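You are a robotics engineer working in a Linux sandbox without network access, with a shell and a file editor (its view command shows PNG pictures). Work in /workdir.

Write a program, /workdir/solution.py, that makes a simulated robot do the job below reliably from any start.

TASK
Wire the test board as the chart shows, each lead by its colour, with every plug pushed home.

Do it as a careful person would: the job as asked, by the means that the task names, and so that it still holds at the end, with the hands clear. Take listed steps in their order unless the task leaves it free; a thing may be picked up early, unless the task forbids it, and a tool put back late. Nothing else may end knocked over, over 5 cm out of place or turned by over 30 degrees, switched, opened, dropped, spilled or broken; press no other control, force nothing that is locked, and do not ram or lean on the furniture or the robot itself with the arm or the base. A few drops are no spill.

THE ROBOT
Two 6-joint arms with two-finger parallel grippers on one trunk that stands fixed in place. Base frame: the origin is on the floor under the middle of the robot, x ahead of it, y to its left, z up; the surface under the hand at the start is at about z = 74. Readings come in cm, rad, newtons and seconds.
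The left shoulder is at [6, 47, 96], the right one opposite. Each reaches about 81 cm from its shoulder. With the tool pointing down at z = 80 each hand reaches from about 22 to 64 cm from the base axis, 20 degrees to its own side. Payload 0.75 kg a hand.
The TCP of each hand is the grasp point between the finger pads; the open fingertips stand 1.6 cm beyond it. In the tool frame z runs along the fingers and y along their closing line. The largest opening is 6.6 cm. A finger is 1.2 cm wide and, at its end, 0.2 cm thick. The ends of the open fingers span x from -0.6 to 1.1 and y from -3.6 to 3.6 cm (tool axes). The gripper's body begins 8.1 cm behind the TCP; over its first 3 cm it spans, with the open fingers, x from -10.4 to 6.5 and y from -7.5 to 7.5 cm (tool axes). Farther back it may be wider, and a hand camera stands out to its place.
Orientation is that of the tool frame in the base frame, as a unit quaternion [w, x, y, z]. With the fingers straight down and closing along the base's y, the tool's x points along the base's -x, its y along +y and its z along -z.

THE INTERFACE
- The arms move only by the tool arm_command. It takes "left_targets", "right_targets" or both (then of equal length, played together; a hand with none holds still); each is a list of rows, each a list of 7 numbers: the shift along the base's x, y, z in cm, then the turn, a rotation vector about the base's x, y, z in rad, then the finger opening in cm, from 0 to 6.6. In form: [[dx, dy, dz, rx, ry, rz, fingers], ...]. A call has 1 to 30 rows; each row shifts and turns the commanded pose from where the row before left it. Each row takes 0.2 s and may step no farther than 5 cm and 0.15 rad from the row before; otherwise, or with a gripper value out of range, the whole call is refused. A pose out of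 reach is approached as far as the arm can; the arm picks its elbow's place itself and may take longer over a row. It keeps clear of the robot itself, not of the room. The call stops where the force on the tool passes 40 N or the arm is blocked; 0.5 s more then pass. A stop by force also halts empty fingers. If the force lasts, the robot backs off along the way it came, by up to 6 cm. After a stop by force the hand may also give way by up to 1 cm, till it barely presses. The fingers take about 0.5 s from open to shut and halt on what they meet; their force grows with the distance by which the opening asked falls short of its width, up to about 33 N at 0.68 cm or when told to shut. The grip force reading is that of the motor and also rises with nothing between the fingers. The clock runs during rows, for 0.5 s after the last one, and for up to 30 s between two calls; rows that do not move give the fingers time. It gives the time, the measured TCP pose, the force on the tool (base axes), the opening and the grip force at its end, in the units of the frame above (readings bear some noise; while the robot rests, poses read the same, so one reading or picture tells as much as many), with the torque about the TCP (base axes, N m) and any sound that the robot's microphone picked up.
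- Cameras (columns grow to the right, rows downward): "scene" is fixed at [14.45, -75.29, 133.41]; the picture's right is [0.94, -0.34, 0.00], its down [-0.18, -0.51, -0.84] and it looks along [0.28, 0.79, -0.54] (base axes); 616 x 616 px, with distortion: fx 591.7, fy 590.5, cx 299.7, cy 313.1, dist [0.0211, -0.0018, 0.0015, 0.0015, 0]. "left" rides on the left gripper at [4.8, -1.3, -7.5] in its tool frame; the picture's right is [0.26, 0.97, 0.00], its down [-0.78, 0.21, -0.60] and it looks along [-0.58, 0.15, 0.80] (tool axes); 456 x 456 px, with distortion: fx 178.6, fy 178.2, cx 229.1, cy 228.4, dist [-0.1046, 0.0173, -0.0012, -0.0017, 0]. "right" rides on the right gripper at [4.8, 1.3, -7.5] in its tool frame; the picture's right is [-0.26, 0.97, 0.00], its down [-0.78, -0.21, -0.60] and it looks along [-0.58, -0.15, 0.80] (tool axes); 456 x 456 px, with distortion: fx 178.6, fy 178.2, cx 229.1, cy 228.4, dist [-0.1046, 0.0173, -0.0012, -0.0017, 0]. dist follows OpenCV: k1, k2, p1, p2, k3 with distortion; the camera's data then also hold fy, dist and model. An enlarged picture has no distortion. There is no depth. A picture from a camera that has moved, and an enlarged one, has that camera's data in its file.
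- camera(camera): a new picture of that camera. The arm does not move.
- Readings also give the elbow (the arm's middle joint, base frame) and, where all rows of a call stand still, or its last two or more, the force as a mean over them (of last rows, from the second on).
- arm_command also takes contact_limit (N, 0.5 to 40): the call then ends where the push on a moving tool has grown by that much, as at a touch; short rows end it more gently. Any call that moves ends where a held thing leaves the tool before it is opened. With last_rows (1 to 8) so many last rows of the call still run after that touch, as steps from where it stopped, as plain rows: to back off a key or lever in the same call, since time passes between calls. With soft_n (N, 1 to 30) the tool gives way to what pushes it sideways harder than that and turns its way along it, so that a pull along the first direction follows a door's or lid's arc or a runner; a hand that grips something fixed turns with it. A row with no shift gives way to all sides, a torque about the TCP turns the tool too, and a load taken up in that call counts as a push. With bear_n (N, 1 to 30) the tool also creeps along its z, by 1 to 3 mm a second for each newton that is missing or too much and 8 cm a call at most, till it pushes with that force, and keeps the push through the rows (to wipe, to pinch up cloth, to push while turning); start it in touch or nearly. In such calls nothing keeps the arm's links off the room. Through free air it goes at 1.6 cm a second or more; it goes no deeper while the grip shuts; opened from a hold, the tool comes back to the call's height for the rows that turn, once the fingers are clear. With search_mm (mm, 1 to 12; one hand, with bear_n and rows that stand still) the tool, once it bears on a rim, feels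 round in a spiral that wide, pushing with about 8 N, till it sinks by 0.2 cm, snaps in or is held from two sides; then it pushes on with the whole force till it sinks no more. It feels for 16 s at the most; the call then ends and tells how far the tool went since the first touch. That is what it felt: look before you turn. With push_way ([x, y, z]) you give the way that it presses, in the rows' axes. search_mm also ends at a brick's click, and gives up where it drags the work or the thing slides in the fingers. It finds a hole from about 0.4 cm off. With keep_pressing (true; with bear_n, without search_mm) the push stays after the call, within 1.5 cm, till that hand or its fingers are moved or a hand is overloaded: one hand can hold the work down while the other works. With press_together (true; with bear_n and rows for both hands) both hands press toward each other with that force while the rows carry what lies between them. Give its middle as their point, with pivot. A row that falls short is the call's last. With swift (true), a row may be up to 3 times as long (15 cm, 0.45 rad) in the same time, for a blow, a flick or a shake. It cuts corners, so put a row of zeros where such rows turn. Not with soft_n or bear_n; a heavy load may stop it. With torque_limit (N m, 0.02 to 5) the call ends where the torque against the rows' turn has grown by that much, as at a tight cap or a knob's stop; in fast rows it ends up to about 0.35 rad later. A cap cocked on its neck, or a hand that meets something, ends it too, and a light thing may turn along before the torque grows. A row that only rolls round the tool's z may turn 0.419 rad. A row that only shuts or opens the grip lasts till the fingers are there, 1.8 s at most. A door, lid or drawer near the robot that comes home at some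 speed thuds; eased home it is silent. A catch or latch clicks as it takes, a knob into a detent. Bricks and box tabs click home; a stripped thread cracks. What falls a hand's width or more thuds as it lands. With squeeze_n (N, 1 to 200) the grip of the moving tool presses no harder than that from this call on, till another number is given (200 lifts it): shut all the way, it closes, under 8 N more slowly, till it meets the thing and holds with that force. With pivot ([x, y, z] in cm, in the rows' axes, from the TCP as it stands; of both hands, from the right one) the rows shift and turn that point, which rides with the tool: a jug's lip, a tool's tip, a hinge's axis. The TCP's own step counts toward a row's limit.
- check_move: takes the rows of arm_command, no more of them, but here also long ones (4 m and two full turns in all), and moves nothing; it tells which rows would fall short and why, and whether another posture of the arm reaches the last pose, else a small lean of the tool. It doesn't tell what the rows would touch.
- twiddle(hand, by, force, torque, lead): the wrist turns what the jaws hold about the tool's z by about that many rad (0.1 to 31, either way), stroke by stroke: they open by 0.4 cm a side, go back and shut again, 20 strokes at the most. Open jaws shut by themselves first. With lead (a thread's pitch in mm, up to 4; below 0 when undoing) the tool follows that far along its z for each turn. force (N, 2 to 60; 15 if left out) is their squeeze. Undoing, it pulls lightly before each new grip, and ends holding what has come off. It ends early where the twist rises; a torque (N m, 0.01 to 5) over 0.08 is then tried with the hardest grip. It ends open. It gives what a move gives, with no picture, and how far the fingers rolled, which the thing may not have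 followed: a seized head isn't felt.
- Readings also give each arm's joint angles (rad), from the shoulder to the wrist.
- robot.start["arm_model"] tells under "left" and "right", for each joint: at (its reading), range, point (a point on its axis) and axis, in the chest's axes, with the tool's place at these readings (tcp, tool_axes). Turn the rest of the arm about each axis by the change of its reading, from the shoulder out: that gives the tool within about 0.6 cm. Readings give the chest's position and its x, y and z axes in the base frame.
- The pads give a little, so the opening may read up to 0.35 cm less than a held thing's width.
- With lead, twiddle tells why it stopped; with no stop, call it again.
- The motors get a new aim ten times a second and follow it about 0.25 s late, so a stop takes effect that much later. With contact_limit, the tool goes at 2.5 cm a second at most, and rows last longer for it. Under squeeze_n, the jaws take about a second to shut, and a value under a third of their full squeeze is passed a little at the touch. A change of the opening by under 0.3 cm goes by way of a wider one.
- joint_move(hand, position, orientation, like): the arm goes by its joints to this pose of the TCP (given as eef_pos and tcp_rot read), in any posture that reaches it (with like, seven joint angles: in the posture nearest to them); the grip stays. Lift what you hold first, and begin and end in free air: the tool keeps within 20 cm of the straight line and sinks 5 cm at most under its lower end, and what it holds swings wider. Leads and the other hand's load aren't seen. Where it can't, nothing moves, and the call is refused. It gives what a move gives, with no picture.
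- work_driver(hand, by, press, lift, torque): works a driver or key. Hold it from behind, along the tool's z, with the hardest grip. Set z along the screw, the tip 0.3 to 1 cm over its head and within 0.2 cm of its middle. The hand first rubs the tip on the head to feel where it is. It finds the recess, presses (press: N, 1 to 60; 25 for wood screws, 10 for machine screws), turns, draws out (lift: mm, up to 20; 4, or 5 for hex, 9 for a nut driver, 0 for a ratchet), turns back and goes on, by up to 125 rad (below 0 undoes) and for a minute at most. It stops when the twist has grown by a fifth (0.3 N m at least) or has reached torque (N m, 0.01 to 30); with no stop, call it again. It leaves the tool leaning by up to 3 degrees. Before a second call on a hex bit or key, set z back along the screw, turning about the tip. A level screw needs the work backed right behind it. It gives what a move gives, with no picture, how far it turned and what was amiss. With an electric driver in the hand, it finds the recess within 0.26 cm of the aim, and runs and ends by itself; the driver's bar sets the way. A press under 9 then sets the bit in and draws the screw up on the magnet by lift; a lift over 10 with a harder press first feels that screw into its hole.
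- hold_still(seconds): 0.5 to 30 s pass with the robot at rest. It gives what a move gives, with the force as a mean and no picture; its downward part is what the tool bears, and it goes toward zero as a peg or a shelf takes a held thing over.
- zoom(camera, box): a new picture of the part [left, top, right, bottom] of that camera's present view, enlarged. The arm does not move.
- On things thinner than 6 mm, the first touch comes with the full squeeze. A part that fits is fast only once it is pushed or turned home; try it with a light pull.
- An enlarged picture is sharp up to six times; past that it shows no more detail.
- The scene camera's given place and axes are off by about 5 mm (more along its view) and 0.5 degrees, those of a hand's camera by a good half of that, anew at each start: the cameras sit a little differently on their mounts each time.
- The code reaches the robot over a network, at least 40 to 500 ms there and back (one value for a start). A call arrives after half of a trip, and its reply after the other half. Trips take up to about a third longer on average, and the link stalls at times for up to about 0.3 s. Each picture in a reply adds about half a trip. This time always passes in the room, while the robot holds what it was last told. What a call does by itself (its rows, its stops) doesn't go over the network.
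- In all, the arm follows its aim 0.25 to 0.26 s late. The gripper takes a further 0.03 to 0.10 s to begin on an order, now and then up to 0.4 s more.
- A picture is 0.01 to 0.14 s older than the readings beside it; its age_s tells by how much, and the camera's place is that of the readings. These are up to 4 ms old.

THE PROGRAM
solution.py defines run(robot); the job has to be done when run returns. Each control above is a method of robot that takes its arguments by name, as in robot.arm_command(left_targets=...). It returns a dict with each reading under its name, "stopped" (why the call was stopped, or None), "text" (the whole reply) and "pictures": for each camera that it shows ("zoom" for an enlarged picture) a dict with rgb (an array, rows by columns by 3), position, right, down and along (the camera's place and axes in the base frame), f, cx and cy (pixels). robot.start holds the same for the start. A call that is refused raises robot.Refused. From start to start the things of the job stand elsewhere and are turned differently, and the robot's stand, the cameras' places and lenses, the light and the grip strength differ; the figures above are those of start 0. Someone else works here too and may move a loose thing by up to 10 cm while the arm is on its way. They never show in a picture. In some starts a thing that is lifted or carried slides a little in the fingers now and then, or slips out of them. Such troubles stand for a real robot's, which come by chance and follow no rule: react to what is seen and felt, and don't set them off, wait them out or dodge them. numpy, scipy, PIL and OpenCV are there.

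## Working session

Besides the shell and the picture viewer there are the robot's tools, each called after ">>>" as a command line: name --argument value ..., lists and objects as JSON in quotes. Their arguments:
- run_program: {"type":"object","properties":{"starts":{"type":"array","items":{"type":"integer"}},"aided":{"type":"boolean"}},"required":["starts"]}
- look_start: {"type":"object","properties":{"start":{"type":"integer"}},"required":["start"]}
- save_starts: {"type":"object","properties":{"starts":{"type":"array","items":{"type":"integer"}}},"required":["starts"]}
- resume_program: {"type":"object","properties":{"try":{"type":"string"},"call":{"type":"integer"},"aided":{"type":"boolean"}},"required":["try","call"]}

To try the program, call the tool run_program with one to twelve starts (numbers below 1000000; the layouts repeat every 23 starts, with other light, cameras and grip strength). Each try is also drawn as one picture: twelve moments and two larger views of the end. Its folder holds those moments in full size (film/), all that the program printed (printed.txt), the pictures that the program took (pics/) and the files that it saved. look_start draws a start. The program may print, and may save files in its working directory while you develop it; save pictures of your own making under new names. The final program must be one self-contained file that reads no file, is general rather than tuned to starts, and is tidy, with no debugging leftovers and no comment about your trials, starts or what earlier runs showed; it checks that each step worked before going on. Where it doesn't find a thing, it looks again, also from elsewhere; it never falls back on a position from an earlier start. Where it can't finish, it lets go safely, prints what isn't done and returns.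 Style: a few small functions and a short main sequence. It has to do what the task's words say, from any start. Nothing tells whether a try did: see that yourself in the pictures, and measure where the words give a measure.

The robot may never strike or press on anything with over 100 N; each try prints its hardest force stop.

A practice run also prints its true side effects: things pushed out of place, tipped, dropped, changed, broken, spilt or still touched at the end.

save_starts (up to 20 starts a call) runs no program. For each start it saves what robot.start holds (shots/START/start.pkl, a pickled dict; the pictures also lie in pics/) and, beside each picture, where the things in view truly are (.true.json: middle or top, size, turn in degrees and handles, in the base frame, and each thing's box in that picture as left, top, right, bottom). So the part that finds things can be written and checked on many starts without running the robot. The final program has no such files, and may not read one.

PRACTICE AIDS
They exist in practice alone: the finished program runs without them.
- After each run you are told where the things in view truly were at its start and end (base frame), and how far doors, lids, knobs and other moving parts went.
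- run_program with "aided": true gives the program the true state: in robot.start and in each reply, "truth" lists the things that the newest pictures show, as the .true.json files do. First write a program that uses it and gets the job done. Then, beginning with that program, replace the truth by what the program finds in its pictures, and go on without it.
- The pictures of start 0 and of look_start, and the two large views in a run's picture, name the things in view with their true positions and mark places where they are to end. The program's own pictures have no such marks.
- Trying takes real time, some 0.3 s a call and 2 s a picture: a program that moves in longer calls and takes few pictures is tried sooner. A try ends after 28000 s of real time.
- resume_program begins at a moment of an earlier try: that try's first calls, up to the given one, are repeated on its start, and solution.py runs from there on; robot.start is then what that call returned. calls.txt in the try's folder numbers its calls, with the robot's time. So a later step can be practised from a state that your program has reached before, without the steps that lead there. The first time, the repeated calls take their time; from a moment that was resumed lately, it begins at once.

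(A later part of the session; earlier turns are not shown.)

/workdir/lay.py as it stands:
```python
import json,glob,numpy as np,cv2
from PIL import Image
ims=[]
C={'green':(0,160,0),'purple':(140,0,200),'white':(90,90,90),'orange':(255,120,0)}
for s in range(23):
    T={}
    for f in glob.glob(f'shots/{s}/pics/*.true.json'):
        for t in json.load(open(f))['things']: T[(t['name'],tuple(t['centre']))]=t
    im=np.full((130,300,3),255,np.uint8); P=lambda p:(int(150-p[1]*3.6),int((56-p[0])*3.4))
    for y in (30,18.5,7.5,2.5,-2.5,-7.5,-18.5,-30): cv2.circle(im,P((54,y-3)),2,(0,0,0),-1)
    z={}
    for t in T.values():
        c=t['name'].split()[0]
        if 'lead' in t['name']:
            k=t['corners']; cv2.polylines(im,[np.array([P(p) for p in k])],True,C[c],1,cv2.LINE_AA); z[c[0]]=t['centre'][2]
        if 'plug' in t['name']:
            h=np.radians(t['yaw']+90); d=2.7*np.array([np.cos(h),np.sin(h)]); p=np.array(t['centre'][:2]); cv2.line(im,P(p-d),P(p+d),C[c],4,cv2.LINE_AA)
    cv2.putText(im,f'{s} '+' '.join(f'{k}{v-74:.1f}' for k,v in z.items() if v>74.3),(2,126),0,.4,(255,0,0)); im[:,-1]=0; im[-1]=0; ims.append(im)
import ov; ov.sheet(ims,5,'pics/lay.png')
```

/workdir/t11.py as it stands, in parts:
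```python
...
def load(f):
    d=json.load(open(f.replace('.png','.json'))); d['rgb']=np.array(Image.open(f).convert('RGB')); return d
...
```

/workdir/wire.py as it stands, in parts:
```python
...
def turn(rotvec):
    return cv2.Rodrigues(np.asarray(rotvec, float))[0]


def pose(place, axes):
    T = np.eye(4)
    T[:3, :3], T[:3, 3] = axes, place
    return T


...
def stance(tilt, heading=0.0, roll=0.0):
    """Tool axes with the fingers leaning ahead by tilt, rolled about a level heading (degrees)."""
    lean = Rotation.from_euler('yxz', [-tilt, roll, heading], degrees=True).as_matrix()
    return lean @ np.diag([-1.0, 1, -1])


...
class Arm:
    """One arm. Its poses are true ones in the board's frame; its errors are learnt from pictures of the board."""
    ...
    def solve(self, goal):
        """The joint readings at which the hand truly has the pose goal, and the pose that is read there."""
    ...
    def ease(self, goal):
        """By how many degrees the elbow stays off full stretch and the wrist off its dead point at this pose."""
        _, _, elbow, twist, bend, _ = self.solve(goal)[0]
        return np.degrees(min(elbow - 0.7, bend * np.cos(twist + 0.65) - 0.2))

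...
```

View /workdir/pics/m.png

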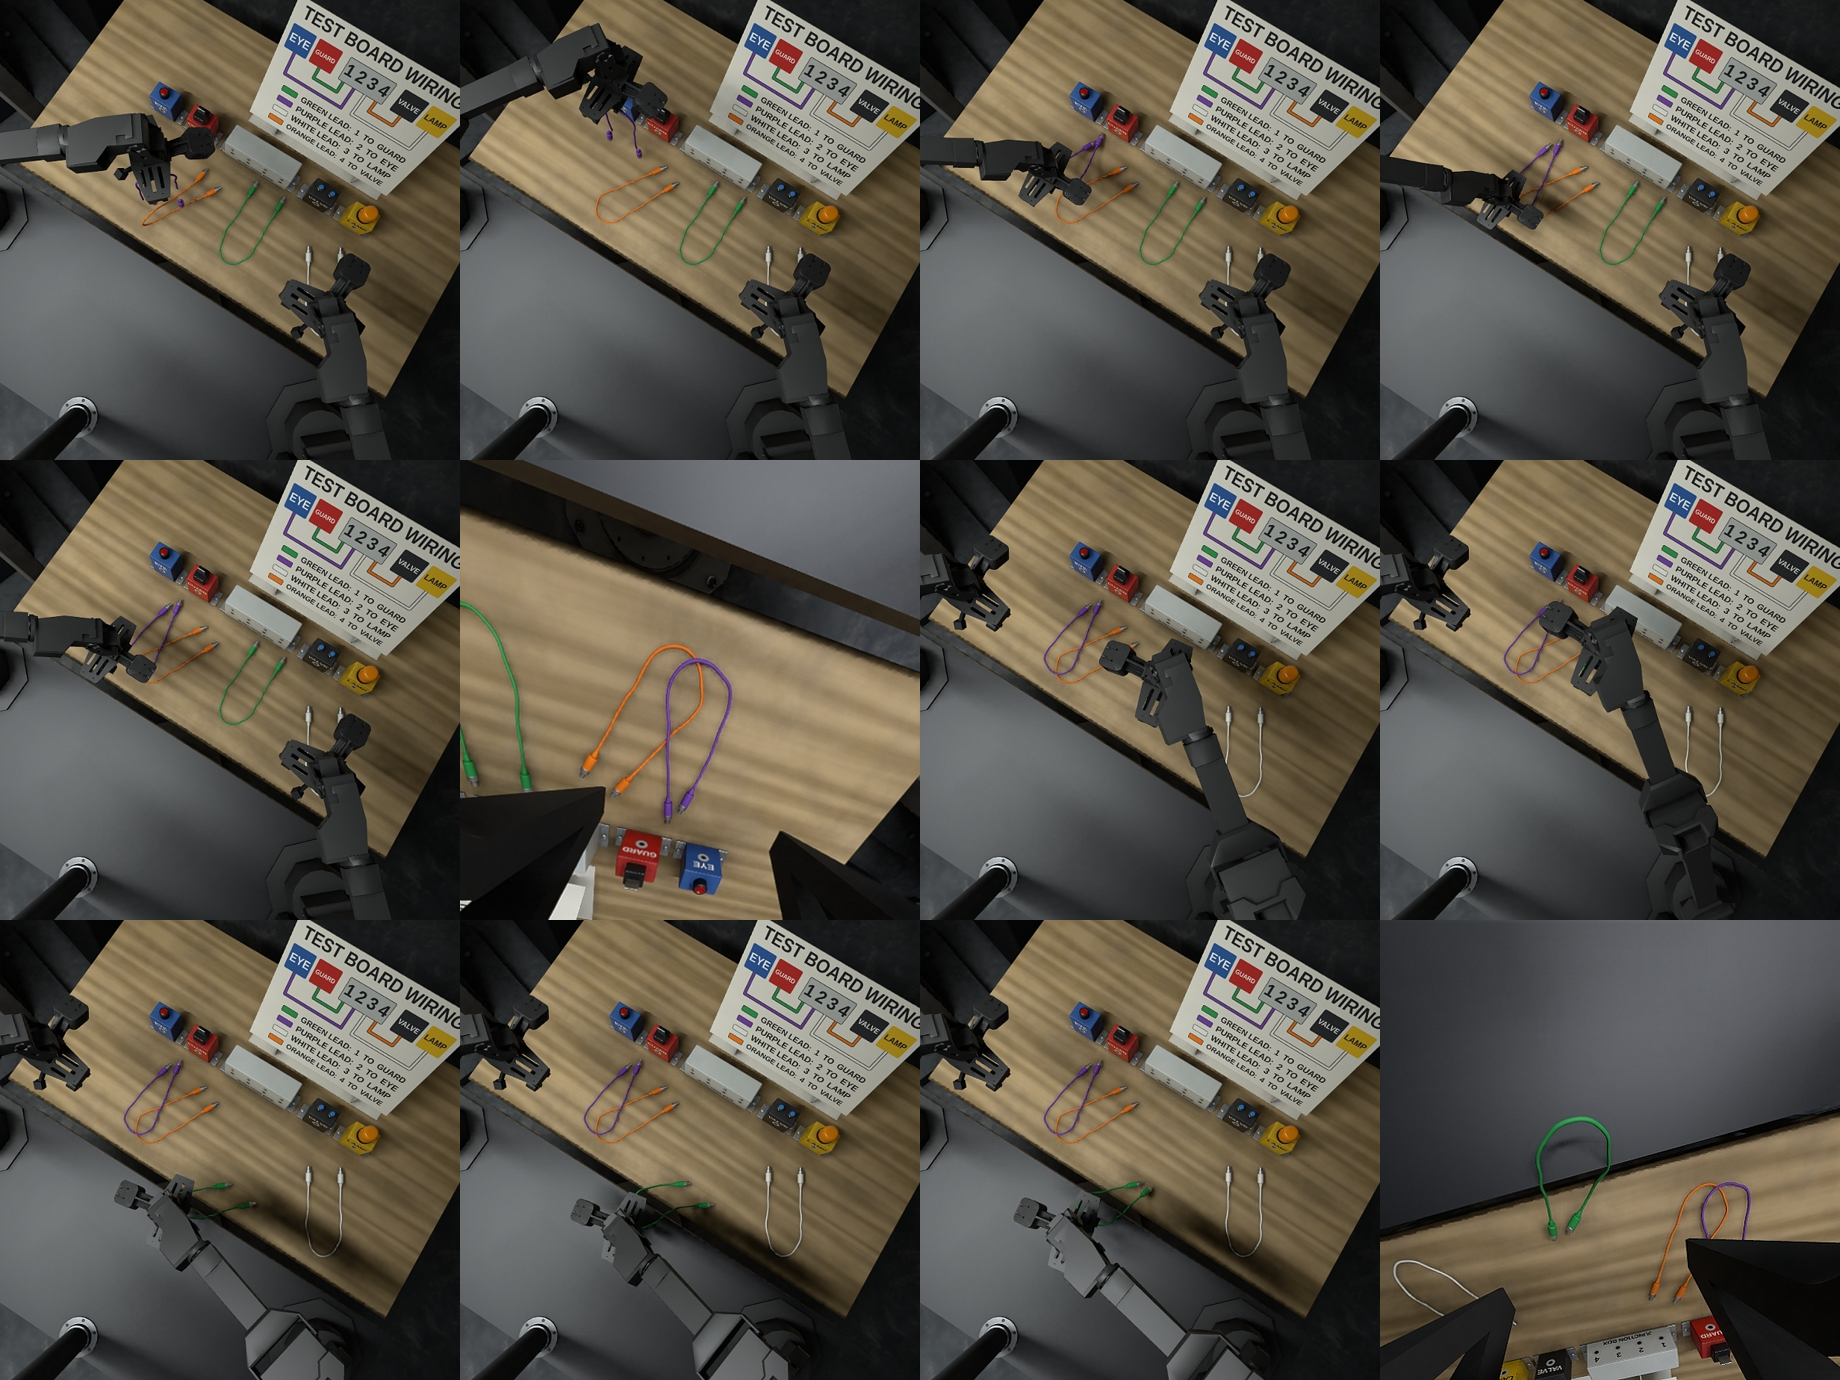

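```bash
cd /workdir; cat > reach2.py <<'E'
import pickle,glob,numpy as np,wire
from wire import *
np.set_printoptions(precision=0,suppress=True,linewidth=200)
for run in ('017_start17','017_start0','017_start4'):
    st=pickle.load(open(f'runs/{run}/states.pkl','rb'))[34]
    A=Arm.__new__(Arm); A.__dict__.update(st[0]); print(run,A.errors[6:9],A.chest)
    if run!='017_start17': continue
    ys=range(-20,41,5)
    for tilt,h in ((0,-90),(0,0),(15,-45),(20,-60)):
        print('tilt',tilt,'az',h,list(ys))
        for x,z in ((-30,1.6),(-25,1.6),(-18,1.6),(-25,15),(-25,30),(-18,25),(-18,30),(-12,25),(-6,25),(-6,30)):
            R=turn(np.radians(tilt)*np.array([np.sin(np.radians(h)),-np.cos(np.radians(h)),0]))@stance(0,-90)
            print((x,z),np.array([A.ease(pose([x,y,z],R)) for y in ys]), np.degrees(A.solve(pose([x,10,z],R))[0]))
E
python reach2.py; python lay.py 2>&1 | tail -3; ls pics | head -30
```

```text
017_start17 [53. -3. 74.] [-0.  0. 96.]
tilt 0 az -90 [-20, -15, -10, -5, 0, 5, 10, 15, 20, 25, 30, 35, 40]
(-30, 1.6) [-23. -23. -23.   9.  31.  26.  21.  16.  12.   9.   5.   2.  -0.] [ 65.  35. 100.   4.  43. -24.]
(-25, 1.6) [-23. -23. -23.  -3.  23.  29.  23.  19.  15.  11.   8.   5.   3.] [ 60.  38.  94.   4.  46. -30.]
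(-18, 1.6) [-23. -23. -23. -23.   7.  28.  28.  23.  19.  16.  13.  11.   9.] [ 53.  44.  82.   4.  52. -37.]
(-25, 15) [-23. -23. -23. -19.  16.  35.  38.  34.  32.  30.  29.  28.  28.] [ 60.  24.  89.   4.  65. -30.]
(-25, 30) [-23. -23. -23. -23. -23.  10.  28.  41.  51.  52.  51.  52.  52.] [ 60.  19.  68.   4.  92. -30.]
(-18, 25) [-23. -23. -23. -23. -23.   4.  24.  37.  48.  46.  45.  44.  44.] [ 53.  28.  64.   4.  87. -37.]
(-18, 30) [-23. -23. -23. -23. -23. -15.  13.  28.  40.  49.  52.  52.  51.] [ 53.  28.  53.   4.  97. -37.]
(-12, 25) [-23. -23. -23. -23. -23. -23.   7.  23.  35.  44.  47.  46.  45.] [ 47.  38.  47.   4.  94. -43.]
(-6, 25) [-23. -23. -23. -23. -23. -23. -23.   2.  18.  29.  36.  42.  46.] [ 43.  63.  17.   4. 119. -47.]
(-6, 30) [-23. -23. -23. -23. -23. -23. -23. -23.   6.  19.  27.  34.  38.] [ 43.  91.  17.   3. 170. -48.]
tilt 0 az 0 [-20, -15, -10, -5, 0, 5, 10, 15, 20, 25, 30, 35, 40]
(-30, 1.6) [-23. -23. -23.   9.  31.  26.  21.  16.  12.   9.   5.   2.  -0.] [ 65.  35. 100.   4.  43. -24.]
(-25, 1.6) [-23. -23. -23.  -3.  23.  29.  23.  19.  15.  11.   8.   5.   3.] [ 60.  38.  94.   4.  46. -30.]
(-18, 1.6) [-23. -23. -23. -23.   7.  28.  28.  23.  19.  16.  13.  11.   9.] [ 53.  44.  82.   4.  52. -37.]
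(-25, 15) [-23. -23. -23. -19.  16.  35.  38.  34.  32.  30.  29.  28.  28.] [ 60.  24.  89.   4.  65. -30.]
(-25, 30) [-23. -23. -23. -23. -23.  10.  28.  41.  51.  52.  51.  52.  52.] [ 60.  19.  68.   4.  92. -30.]
(-18, 25) [-23. -23. -23. -23. -23.   4.  24.  37.  48.  46.  45.  44.  44.] [ 53.  28.  64.   4.  87. -37.]
(-18, 30) [-23. -23. -23. -23. -23. -15.  13.  28.  40.  49.  52.  52.  51.] [ 53.  28.  53.   4.  97. -37.]
(-12, 25) [-23. -23. -23. -23. -23. -23.   7.  23.  35.  44.  47.  46.  45.] [ 47.  38.  47.   4.  94. -43.]
(-6, 25) [-23. -23. -23. -23. -23. -23. -23.   2.  18.  29.  36.  42.  46.] [ 43.  63.  17.   4. 119. -47.]
(-6, 30) [-23. -23. -23. -23. -23. -23. -23. -23.   6.  19.  27.  34.  38.] [ 43.  91.  17.   3. 170. -48.]
tilt 15 az -45 [-20, -15, -10, -5, 0, 5, 10, 15, 20, 25, 30, 35, 40]
(-30, 1.6) [-23. -23.   7.  27.  21.  15.   9.   4.  -1.  -6. -11. -16. -21.] [ 68.  31. 112. -11.  23.  -8.]
(-25, 1.6) [-23. -23.  -3.  24.  21.  15.  10.   5.  -0.  -5.  -9. -12. -15.] [ 62.  33. 107.  -7.  25. -19.]
(-18, 1.6) [-23. -23. -23.  10.  24.  17.  12.   7.   2.  -2.  -5.  -8. -10.] [ 54.  37.  98.  -1.  29. -32.]
(-25, 15) [-23. -23. -17.  18.  35.  30.  26.  22.  19.  17.  15.  14.  13.] [ 62.  17. 103.  -2.  45. -24.]
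(-25, 30) [-23. -23. -23. -23.  13.  31.  44.  43.  41.  40.  39.  38.  37.] [ 62.   9.  84.  -1.  72. -27.]
(-18, 25) [-23. -23. -23. -23.  10.  28.  39.  36.  33.  31.  30.  28.  27.] [ 54.  17.  82.   1.  65. -35.]
(-18, 30) [-23. -23. -23. -23.  -4.  19.  33.  43.  40.  38.  37.  35.  34.] [ 54.  16.  74.   1.  74. -36.]
(-12, 25) [-23. -23. -23. -23. -13.  15.  30.  37.  34.  32.  30.  28.  27.] [ 48.  25.  70.   3.  69. -42.]
(-6, 25) [-23. -23. -23. -23. -23. -11.  13.  27.  36.  33.  31.  30.  28.] [ 43.  35.  53.   4.  76. -47.]
(-6, 30) [-23. -23. -23. -23. -23. -23.   0.  17.  29.  37.  38.  36.  35.] [ 43.  37.  40.   4.  87. -47.]
tilt 20 az -60 [-20, -15, -10, -5, 0, 5, 10, 15, 20, 25, 30, 35, 40]
(-30, 1.6) [-23. -20.  18.  17.  11.   5.  -0.  -5. -11. -16. -21. -26. -29.] [ 67.  29. 117.  -7.  13. -13.]
(-25, 1.6) [-23. -23.  11.  18.  11.   6.   0.  -5.  -9. -13. -17. -20. -22.] [ 60.  32. 112.   3.  15. -29.]
(-18, 1.6) [-23. -23.  -9.  20.  14.   8.   2.  -2.  -6. -10. -13. -15. -16.] [ 52.  36. 102.  11.  21. -44.]
(-25, 15) [-23. -23.   4.  27.  25.  20.  16.  13.  10.   8.   7.   6.   5.] [ 60.  14. 108.   3.  37. -30.]
(-25, 30) [-23. -23. -23.   0.  23.  38.  37.  34.  33.  31.  30.  29.  28.] [ 60.   5.  90.   4.  64. -30.]
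(-18, 25) [-23. -23. -23.  -5.  20.  34.  30.  27.  24.  22.  21.  20.  19.] [ 52.  14.  87.   7.  58. -39.]
(-18, 30) [-23. -23. -23. -23.   9.  27.  36.  33.  31.  29.  28.  27.  26.] [ 52.  13.  80.   7.  67. -39.]
(-12, 25) [-23. -23. -23. -23.   3.  23.  31.  28.  25.  23.  21.  20.  19.] [ 46.  21.  76.   9.  62. -46.]
(-6, 25) [-23. -23. -23. -23. -23.   3.  20.  30.  27.  24.  23.  22.  21.] [ 41.  31.  61.  11.  68. -51.]
(-6, 30) [-23. -23. -23. -23. -23. -17.  10.  23.  33.  31.  29.  27.  27.] [ 41.  32.  50.  10.  78. -49.]
017_start0 [54. -2. 74.] [-0.  0. 96.]
017_start4 [54. -3. 74.] [-0.  0. 96.]
lay.png
m.png
scenes0.png
scenes1.png
scenes2.png
scenes3.png
```

View /workdir/pics/lay.png

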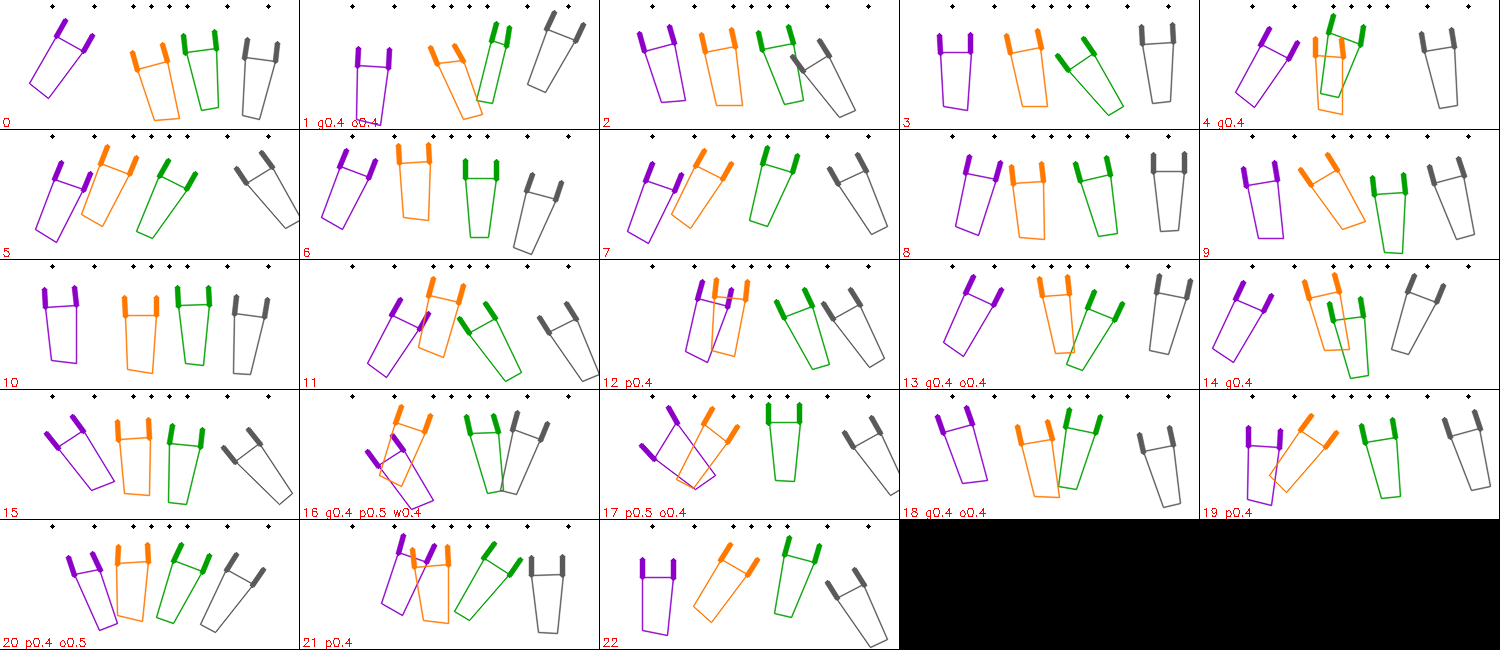

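```bash
cd /workdir; cat lay.py; cat rp.py sv.py sh.py
```

```text
import json,glob,numpy as np,cv2
from PIL import Image
ims=[]
C={'green':(0,160,0),'purple':(140,0,200),'white':(90,90,90),'orange':(255,120,0)}
for s in range(23):
    T={}
    for f in glob.glob(f'shots/{s}/pics/*.true.json'):
        for t in json.load(open(f))['things']: T[(t['name'],tuple(t['centre']))]=t
    im=np.full((130,300,3),255,np.uint8); P=lambda p:(int(150-p[1]*3.6),int((56-p[0])*3.4))
    for y in (30,18.5,7.5,2.5,-2.5,-7.5,-18.5,-30): cv2.circle(im,P((54,y-3)),2,(0,0,0),-1)
    z={}
    for t in T.values():
        c=t['name'].split()[0]
        if 'lead' in t['name']:
            k=t['corners']; cv2.polylines(im,[np.array([P(p) for p in k])],True,C[c],1,cv2.LINE_AA); z[c[0]]=t['centre'][2]
        if 'plug' in t['name']:
            h=np.radians(t['yaw']+90); d=2.7*np.array([np.cos(h),np.sin(h)]); p=np.array(t['centre'][:2]); cv2.line(im,P(p-d),P(p+d),C[c],4,cv2.LINE_AA)
    cv2.putText(im,f'{s} '+' '.join(f'{k}{v-74:.1f}' for k,v in z.items() if v>74.3),(2,126),0,.4,(255,0,0)); im[:,-1]=0; im[-1]=0; ims.append(im)
import ov; ov.sheet(ims,5,'pics/lay.png')
import sys,glob,re
for d in sorted(glob.glob(f'/workdir/runs/{sys.argv[1]}*')):
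    L=open(d+'/notes.txt').read().split('\n'); out=[]; 
    for l in L:
        m=re.match(r'\[(\d+)\|(\d+)\|(\d+)\] (\S*) ?(.*)',l)
        if not m: continue
        n,t,w,k,r=m.groups(); r0=r.split(' T [')[0]
        if k=='survey': col=r.split()[1]
        if k=='chosen': out.append(f'\n  {n} {col} {r0}')
        if k=='lying': out.append('L'+r0.split()[0][1:])
        if k=='gripped': out.append('g'+r0.split()[0])
        if k=='held': out.append('h'+r0.split()[0][1:]+'/'+r0.split(' pitch')[0].split()[-1].split('.')[0])
        if k=='hole': out.append('o'+r0.split()[0][1:])
        if k=='spot': out.append('SPOT '+r0[:24])
        if k=='insert': out.append('r'+r0.split()[1])
        if k=='push': last=r0
        if k=='pushed': out.append(('OK' if 'snap' in r0 else f'MISS@{n}')+'('+' '.join(last.split()[:2])+')')
        if k=='TROUBLE': out.append(f'TROUBLE@{n} '+r0[:95])
        if k=='seated': out.append(('\n  ' if not out[-1].strip().startswith('S:') else '')+'S:'+r0.split()[0][0]+r0.split()[1][1:]+'/'+r0.split('[')[1].split()[0])
    print(d.split('/')[-1],'calls',n,'t',t,'wall',w,'min sight',min(int(l.split()[3]) for l in L if ' sight ' in l[:25]) if any(' sight ' in l[:25] for l in L) else '',' '.join(out))
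import sys,pickle,glob,re,numpy as np
from ov import *
from wire import *
# ortho views of all surveys before a choice
run=sys.argv[1]; V=views(run); d=glob.glob(f'runs/{run}*')[0]
ch=[(int(m.group(1)),m.group(2)) for m in re.finditer(r'\[(\d+)\|\d+\|\d+\] chosen (.*)',open(d+'/notes.txt').read())]
calls=[int(a) for a in sys.argv[2].split(',')] if len(sys.argv)>2 else [c for c,_ in ch][:12]
ims=[]
for n in calls:
    n=max(m for m in V if m<=n); v=V[n]
    im=np.ascontiguousarray(np.clip(255*(v.rgb/255.)**0.8,0,255).astype(np.uint8)[::-1,::-1][70:]); cv2.putText(im,f'{n} '+dict(ch).get(n,''),(3,380),0,0.5,(255,255,255),1); ims.append(cv2.resize(im,None,fx=.85,fy=.85,interpolation=cv2.INTER_AREA))
sheet(ims,4)
import sys,pickle,glob,numpy as np,ov
from ov import *
run=sys.argv[1]; calls=[int(a) for a in sys.argv[2].split(',')]; cols=int(sys.argv[3]) if len(sys.argv)>3 else 4; k=float(sys.argv[4]) if len(sys.argv)>4 else 0.85
V=views(run); ev=pickle.load(open(glob.glob(f'runs/{run}*')[0]+'/ev.pkl','rb')); ims=[]
for n in calls:
    n=max(m for m in V if m<=n); v=V[n]
    im=cv2.resize(np.clip(255*(v.rgb/255.)**0.7,0,255).astype(np.uint8),None,fx=k,fy=k)
    P=lambda p:tuple(((p+.5)*k*16-8).astype(int).tolist())
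    for kind,m,a in ev:
        if m==n and len(a)==4:
            for p in a[0].project(a[1]): cv2.circle(im,P(p),12,(0,255,255) if kind=='plugfit' else (255,255,0),-1,cv2.LINE_AA,4)
    im=np.ascontiguousarray(im[::-1,::-1]); cv2.putText(im,str(n),(3,14),0,0.5,(255,255,255),1); ims.append(im)
sheet(ims,cols)
```

```bash
cd /workdir; python - <<'E'
import pickle
log=pickle.load(open('runs/019_start17/log.pkl','rb'))
for n,name,kw,r in log:
    if n in (83,85): print(n,name,r['stopped'],[k for k in r]); print(r['text'])
E
cp wire.py wire_v2.py; cat ov.py; grep -n "hole 0.0" runs/017_*/notes.txt | head -20
```

```text
83 camera None ['stopped', 'text', 'taken', 'truth']
taken
85 camera None ['stopped', 'text', 'taken', 'truth']
taken
import numpy as np, cv2
from PIL import Image
def overlay(view,points,found,mis,k=1.4,crop=None,text=''):
    im=cv2.resize(np.clip(255*(view.rgb/255.)**0.7,0,255).astype(np.uint8),None,fx=k,fy=k)
    P=lambda p:tuple(((p+.5)*k*16-8).astype(int).tolist())
    if points is not None:
        for p in view.project(points): cv2.circle(im,P(p),14,(0,255,255),-1,cv2.LINE_AA,4)
    for p,m in zip(found,mis): cv2.circle(im,P(p),12,(255,255,0) if abs(m)<1.5 else (255,0,0),-1,cv2.LINE_AA,4)
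    im=np.ascontiguousarray(im[::-1,::-1])
    if crop: im=np.ascontiguousarray(im[int(crop[1]*k):int(crop[3]*k),int(crop[0]*k):int(crop[2]*k)])
    cv2.putText(im,text,(3,14),0,0.5,(255,255,255),1)
    return im
def sheet(ims,cols,out='pics/m.png'):
    ims=ims+[ims[0]*0]*(-len(ims)%cols)
    Image.fromarray(np.vstack([np.hstack(ims[i:i+cols]) for i in range(0,len(ims),cols)])).save(out)
import pickle, glob, json, wire
def views(run):
    d=glob.glob(f'runs/{run}*')[0]
    log=pickle.load(open(d+'/log.pkl','rb')); st=pickle.load(open(d+'/states.pkl','rb'))
    Z=[l for l in log if l[1]=='zoom']; F=sorted(glob.glob(d+'/pics/*zoom.png'))[-len(Z):]
    out={}
    for (n,_,kw,r),f in zip(Z,F):
        j=json.load(open(f.replace('.png','.json'))); j['rgb']=np.array(Image.open(f).convert('RGB'))
        A=wire.Arm.__new__(wire.Arm); A.__dict__.update([s for s in st[n-1] if s['name']==kw['camera']][0])
        v=wire.View(j); v.read=v.T; v.T,J=A.camera(A.angles,v.read)
        v.prior=np.linalg.inv(np.linalg.cholesky(J@A.spread@J.T+A.SCATTER)); v.arm=A; v.box=kw['box']; v.file=f; v.truth=r.get('truth')
        out[n]=v
    return out
runs/017_start17/notes.txt:201:[228|361|763] hole 0.03 [-0.09  0.32 -0.16]
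```

```bash
cd /workdir; python - <<'E'
import pickle
log=pickle.load(open('runs/019_start17/log.pkl','rb'))
for n,name,kw,r in log:
    if n in (82,): print(n,name,r['stopped'],[k for k in r]); print(r['text'])
E
grep -h " hole " runs/017_*/notes.txt | awk '{print $3}' | sort | uniq -c | awk '{printf "%s:%s ",$2,$1}'; echo; python rp.py 017_start0; python rp.py 017_start12
```

```text
82 arm_command None ['stopped', 'text', 't', 'left_eef_pos', 'left_tcp_rot', 'left_wrist_force', 'left_moment', 'left_finger_gap', 'left_gripper_force', 'left_joint angles', 'left_elbow', 'right_eef_pos', 'right_tcp_rot', 'right_wrist_force', 'right_moment', 'right_finger_gap', 'right_gripper_force', 'right_joint angles', 'right_elbow', 'right hand out of reach, approached as far as the arm can', "right joints allow a turn about the tool's z of", 'chest position', 'chest axes', 'truth']
t: 113.4
left_eef_pos: [27.95, 29.91, 100.2]
left_tcp_rot: [-0.003, 0.0, 1.0, -0.001]
left_wrist_force: [2.3, -1.7, 0.2]
left_moment: [0.02, 0.03, 0.06]
left_finger_gap: 6.61
left_gripper_force: 0.0
left_joint angles: [0.658, -0.241, 0.0, 2.026, 0.007, 1.361, 0.654]
left_elbow: [4.91, 48.08, 126.52]
right_eef_pos: [35.62, -5.92, 106.07]
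right_tcp_rot: [0.054, 0.731, -0.68, -0.037]
right_wrist_force: [-5.3, -8.4, -3.9]
right_moment: [0.0, -0.07, -0.01]
right_finger_gap: 0.26
right_gripper_force: 33.3
right_joint angles: [0.913, 0.81, 0.0, 0.297, 0.098, 2.135, -0.681]
right_elbow: [21.95, -26.77, 112.29]
right hand out of reach, approached as far as the arm can: row 3 (row 3: the arm is stretched; short by 0.4 cm and 0.0 rad)
right joints allow a turn about the tool's z of: [3.665, -2.269]
chest position: [-0.01, 0.01, 96.0]
chest axes: [[1.0, 0.0, 0.0], [0.0, 1.0, 0.0], [0.0, 0.0, 1.0]]
0.03:1 0.25:2 0.33:1 0.35:2 0.38:1 0.42:2 0.43:1 0.47:1 0.5:3 0.51:1 0.54:4 0.56:1 0.57:1 0.58:1 0.59:3 0.62:2 0.67:2 0.68:3 0.69:2 0.7:1 0.71:2 0.72:1 0.74:2 0.75:6 0.76:1 0.77:4 0.78:5 0.79:10 0.8:3 0.81:4 0.82:1 0.83:3 0.84:3 0.85:2 0.86:1 0.88:4 0.89:4 0.9:2 0.91:1 0.92:2 0.93:1 0.94:3 0.96:1 0.98:1 1.0:36 
017_start0 calls 394 t 573 wall 1081 min sight 132 
  36 orange [-13.83  -1.41] 4 0.0 L.96 L.89 g1.32 h.74/29 r0 h.76/26 o.0 h.75/25 o.0 h.68/24 o.83 OK(1.07 16.1) 
  70 orange [-15.42   7.33] VALVE 0.0 L.86 L.93 g1.32 h.82/30 r0 h.78/27 o.89 h.77/27 o.78 h.76/26 o.71 OK(0.96 10.4) 
  106 green [-11.35  -6.8 ] 1 0.0 L.95 L.94 g1.33 h.79/29 SPOT right [-13.  -2.] 0.0 0  
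  129 green [-13.45  -2.03] 1 0.0 L.95 L.93 g1.43 h.76/30 r0 h.72/30 o.0 h.72/30 o.88 h.7/28 o.75 OK(1.03 20.2) TROUBLE@174 no loose green plug is in sight 
  177 green [ -9.8  -15.83] GUARD 0.3125 L.91 L.88 g1.33 h.47/29 SPOT right [-13.  -2.] 0.0 0  
  200 green [-14.42  -7.45] GUARD 2.0 L.64 L.66 g1.34 h.69/26 r0 h.73/20 o.78 h.74/20 o.81 h.7/19 o.74 OK(1.09 14.5) 
  235 purple [-6.64 28.18] EYE 0.3125 L.88 L.9 g1.35 h.77/22 r0 h.75/22 o.8 h.82/22 o.75 h.72/22 o.59 OK(1.02 17.7) 
  270 purple [-11.06  20.46] 2 0.0 L.93 L.93 g1.3 h.76/29 r-10 h.65/29 o.0 h.57/28 o.0 h.66/28 o.25 OK(0.68 7.6) 
  303 white [-13.72 -32.27] LAMP 0.0 L.88 L.98 g1.4 h.74/23 r-10 h.78/22 o.89 h.8/22 o.91 h.74/23 o.79 OK(0.89 7.7) 
  337 white [ -9.95 -21.78] 3 0.0 L.93 L.93 g1.32 h.73/23 r0 h.61/22 o.98 h.68/21 o.0 h.76/21 o.0 OK(0.97 22.8) 
  S:p.88/0.02 S:g.72/-0.06 S:g.73/0.12 S:p.66/-0.1 S:w.72/-0.07 S:o.77/0.1 S:o.83/-0.06 S:w.83/-0.14
017_start12 calls 529 t 836 wall 1631 min sight 145 
  36 orange [-7.22  4.05] 4 0.0 L.84 L.88 g1.32 h.74/29 r0 h.73/29 o.92 h.66/29 o.0 h.74/28 o.77 OK(1.03 13.9) 
  70 orange [-6.47 12.52] VALVE 0.0625 L.88 L.86 g1.38 h.71/29 SPOT left [-11.   4.] 0.0 0 0 
  93 orange [-11.1    4.12] VALVE 0.9375 L.94 L.91 g1.38 h.76/29 r0 h.74/29 o.75 h.75/29 o.78 h.73/29 o.68 OK(0.88 9.9) 
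  128 green [ -9.69 -13.83] 1 0.8125 L.83 L.82 g1.38 h.75/26 SPOT right [-17.  -2.] 0.0 0  
  151 green [-16.52  -1.42] 1 0.0 L.95 L.92 g1.41 h.86/23 r-10 h.78/24 o.0 h.74/23 o.0 h.74/23 o.94 OK(1.0 10.2) 
  184 green [-8.31 -0.17] GUARD 1.1875 L.84 L.85 g1.45 h.79/20 r0 h.34/14 TROUBLE@199 the plug is not seen between the fingers 
  209 green [-12.27  18.2 ] GUARD 0.0 L.95 L.97 g1.32 h.82/30 r0 h.74/29 o.89 h.76/30 o.79 h.76/29 o.68 OK(0.88 9.2) 
  243 purple [-19.95  16.65] EYE 0.0 L.86 L.89 g1.45 h.81/29 r0 h.74/28 o.86 h.75/29 o.78 h.73/29 o.68 OK(0.97 8.3) 
  278 purple [-15.32  19.73] 2 0.0 L.89 L.91 g1.35 h.86/30 r-17 h.56/29 o.0 h.6/28 o.0 h.64/28 o.85 OK(0.76 7.0) 
  311 white [-13.42 -19.25] LAMP 0.0 L.89 L.89 g1.39 h.77/23 r0 h.74/22 o.57 h.76/23 o.81 h.74/23 o.77 OK(0.98 13.8) 
  345 white [ -8.43 -27.39] 3 0.3125 L.86 L.89 g1.39 h.8/4 SPOT right [-11. -20.] 0.0 0  
  366 white [-10.84 -20.62] 3 0.0 L.8 L.82 g1.37 h.81/3 SPOT right [-15. -18.] 0.0 0  
  387 white [-14.63 -18.54] 3 0.0 L.81 L.78 g1.35 h.71/4 SPOT right [-19. -16.] 0.0 0  
  408 white [-18.3  -16.27] 3 0.0 L.77 L.76 g1.39 h.78/4 SPOT right [-23. -14.] 0.0 0  
  429 white [-22.47 -14.12] 3 0.0 L.8 L.81 g1.36 h.78/4 SPOT right [-17. -14.] 0.0 0  
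  S:p.78/-0.2 S:g.72/-0.09 S:g.8/-0.19 S:p.74/-0.03 S:o.71/0.07 S:o.8/-0.29 S:w.77/-0.17 
  473 white [-16.64 -14.18] 3 0.0 L.88 L.89 g1.38 h.73/23 r0 h.64/22 o.0 h.73/22 o.0 h.78/22 o.0 OK(0.9 10.2) 
  S:p.73/-0.23 S:g.78/-0.16 S:g.69/-0.3 S:p.74/-0.09 S:w.75/-0.11 S:o.74/0.05 S:o.8/-0.29 S:w.81/-0.2
```

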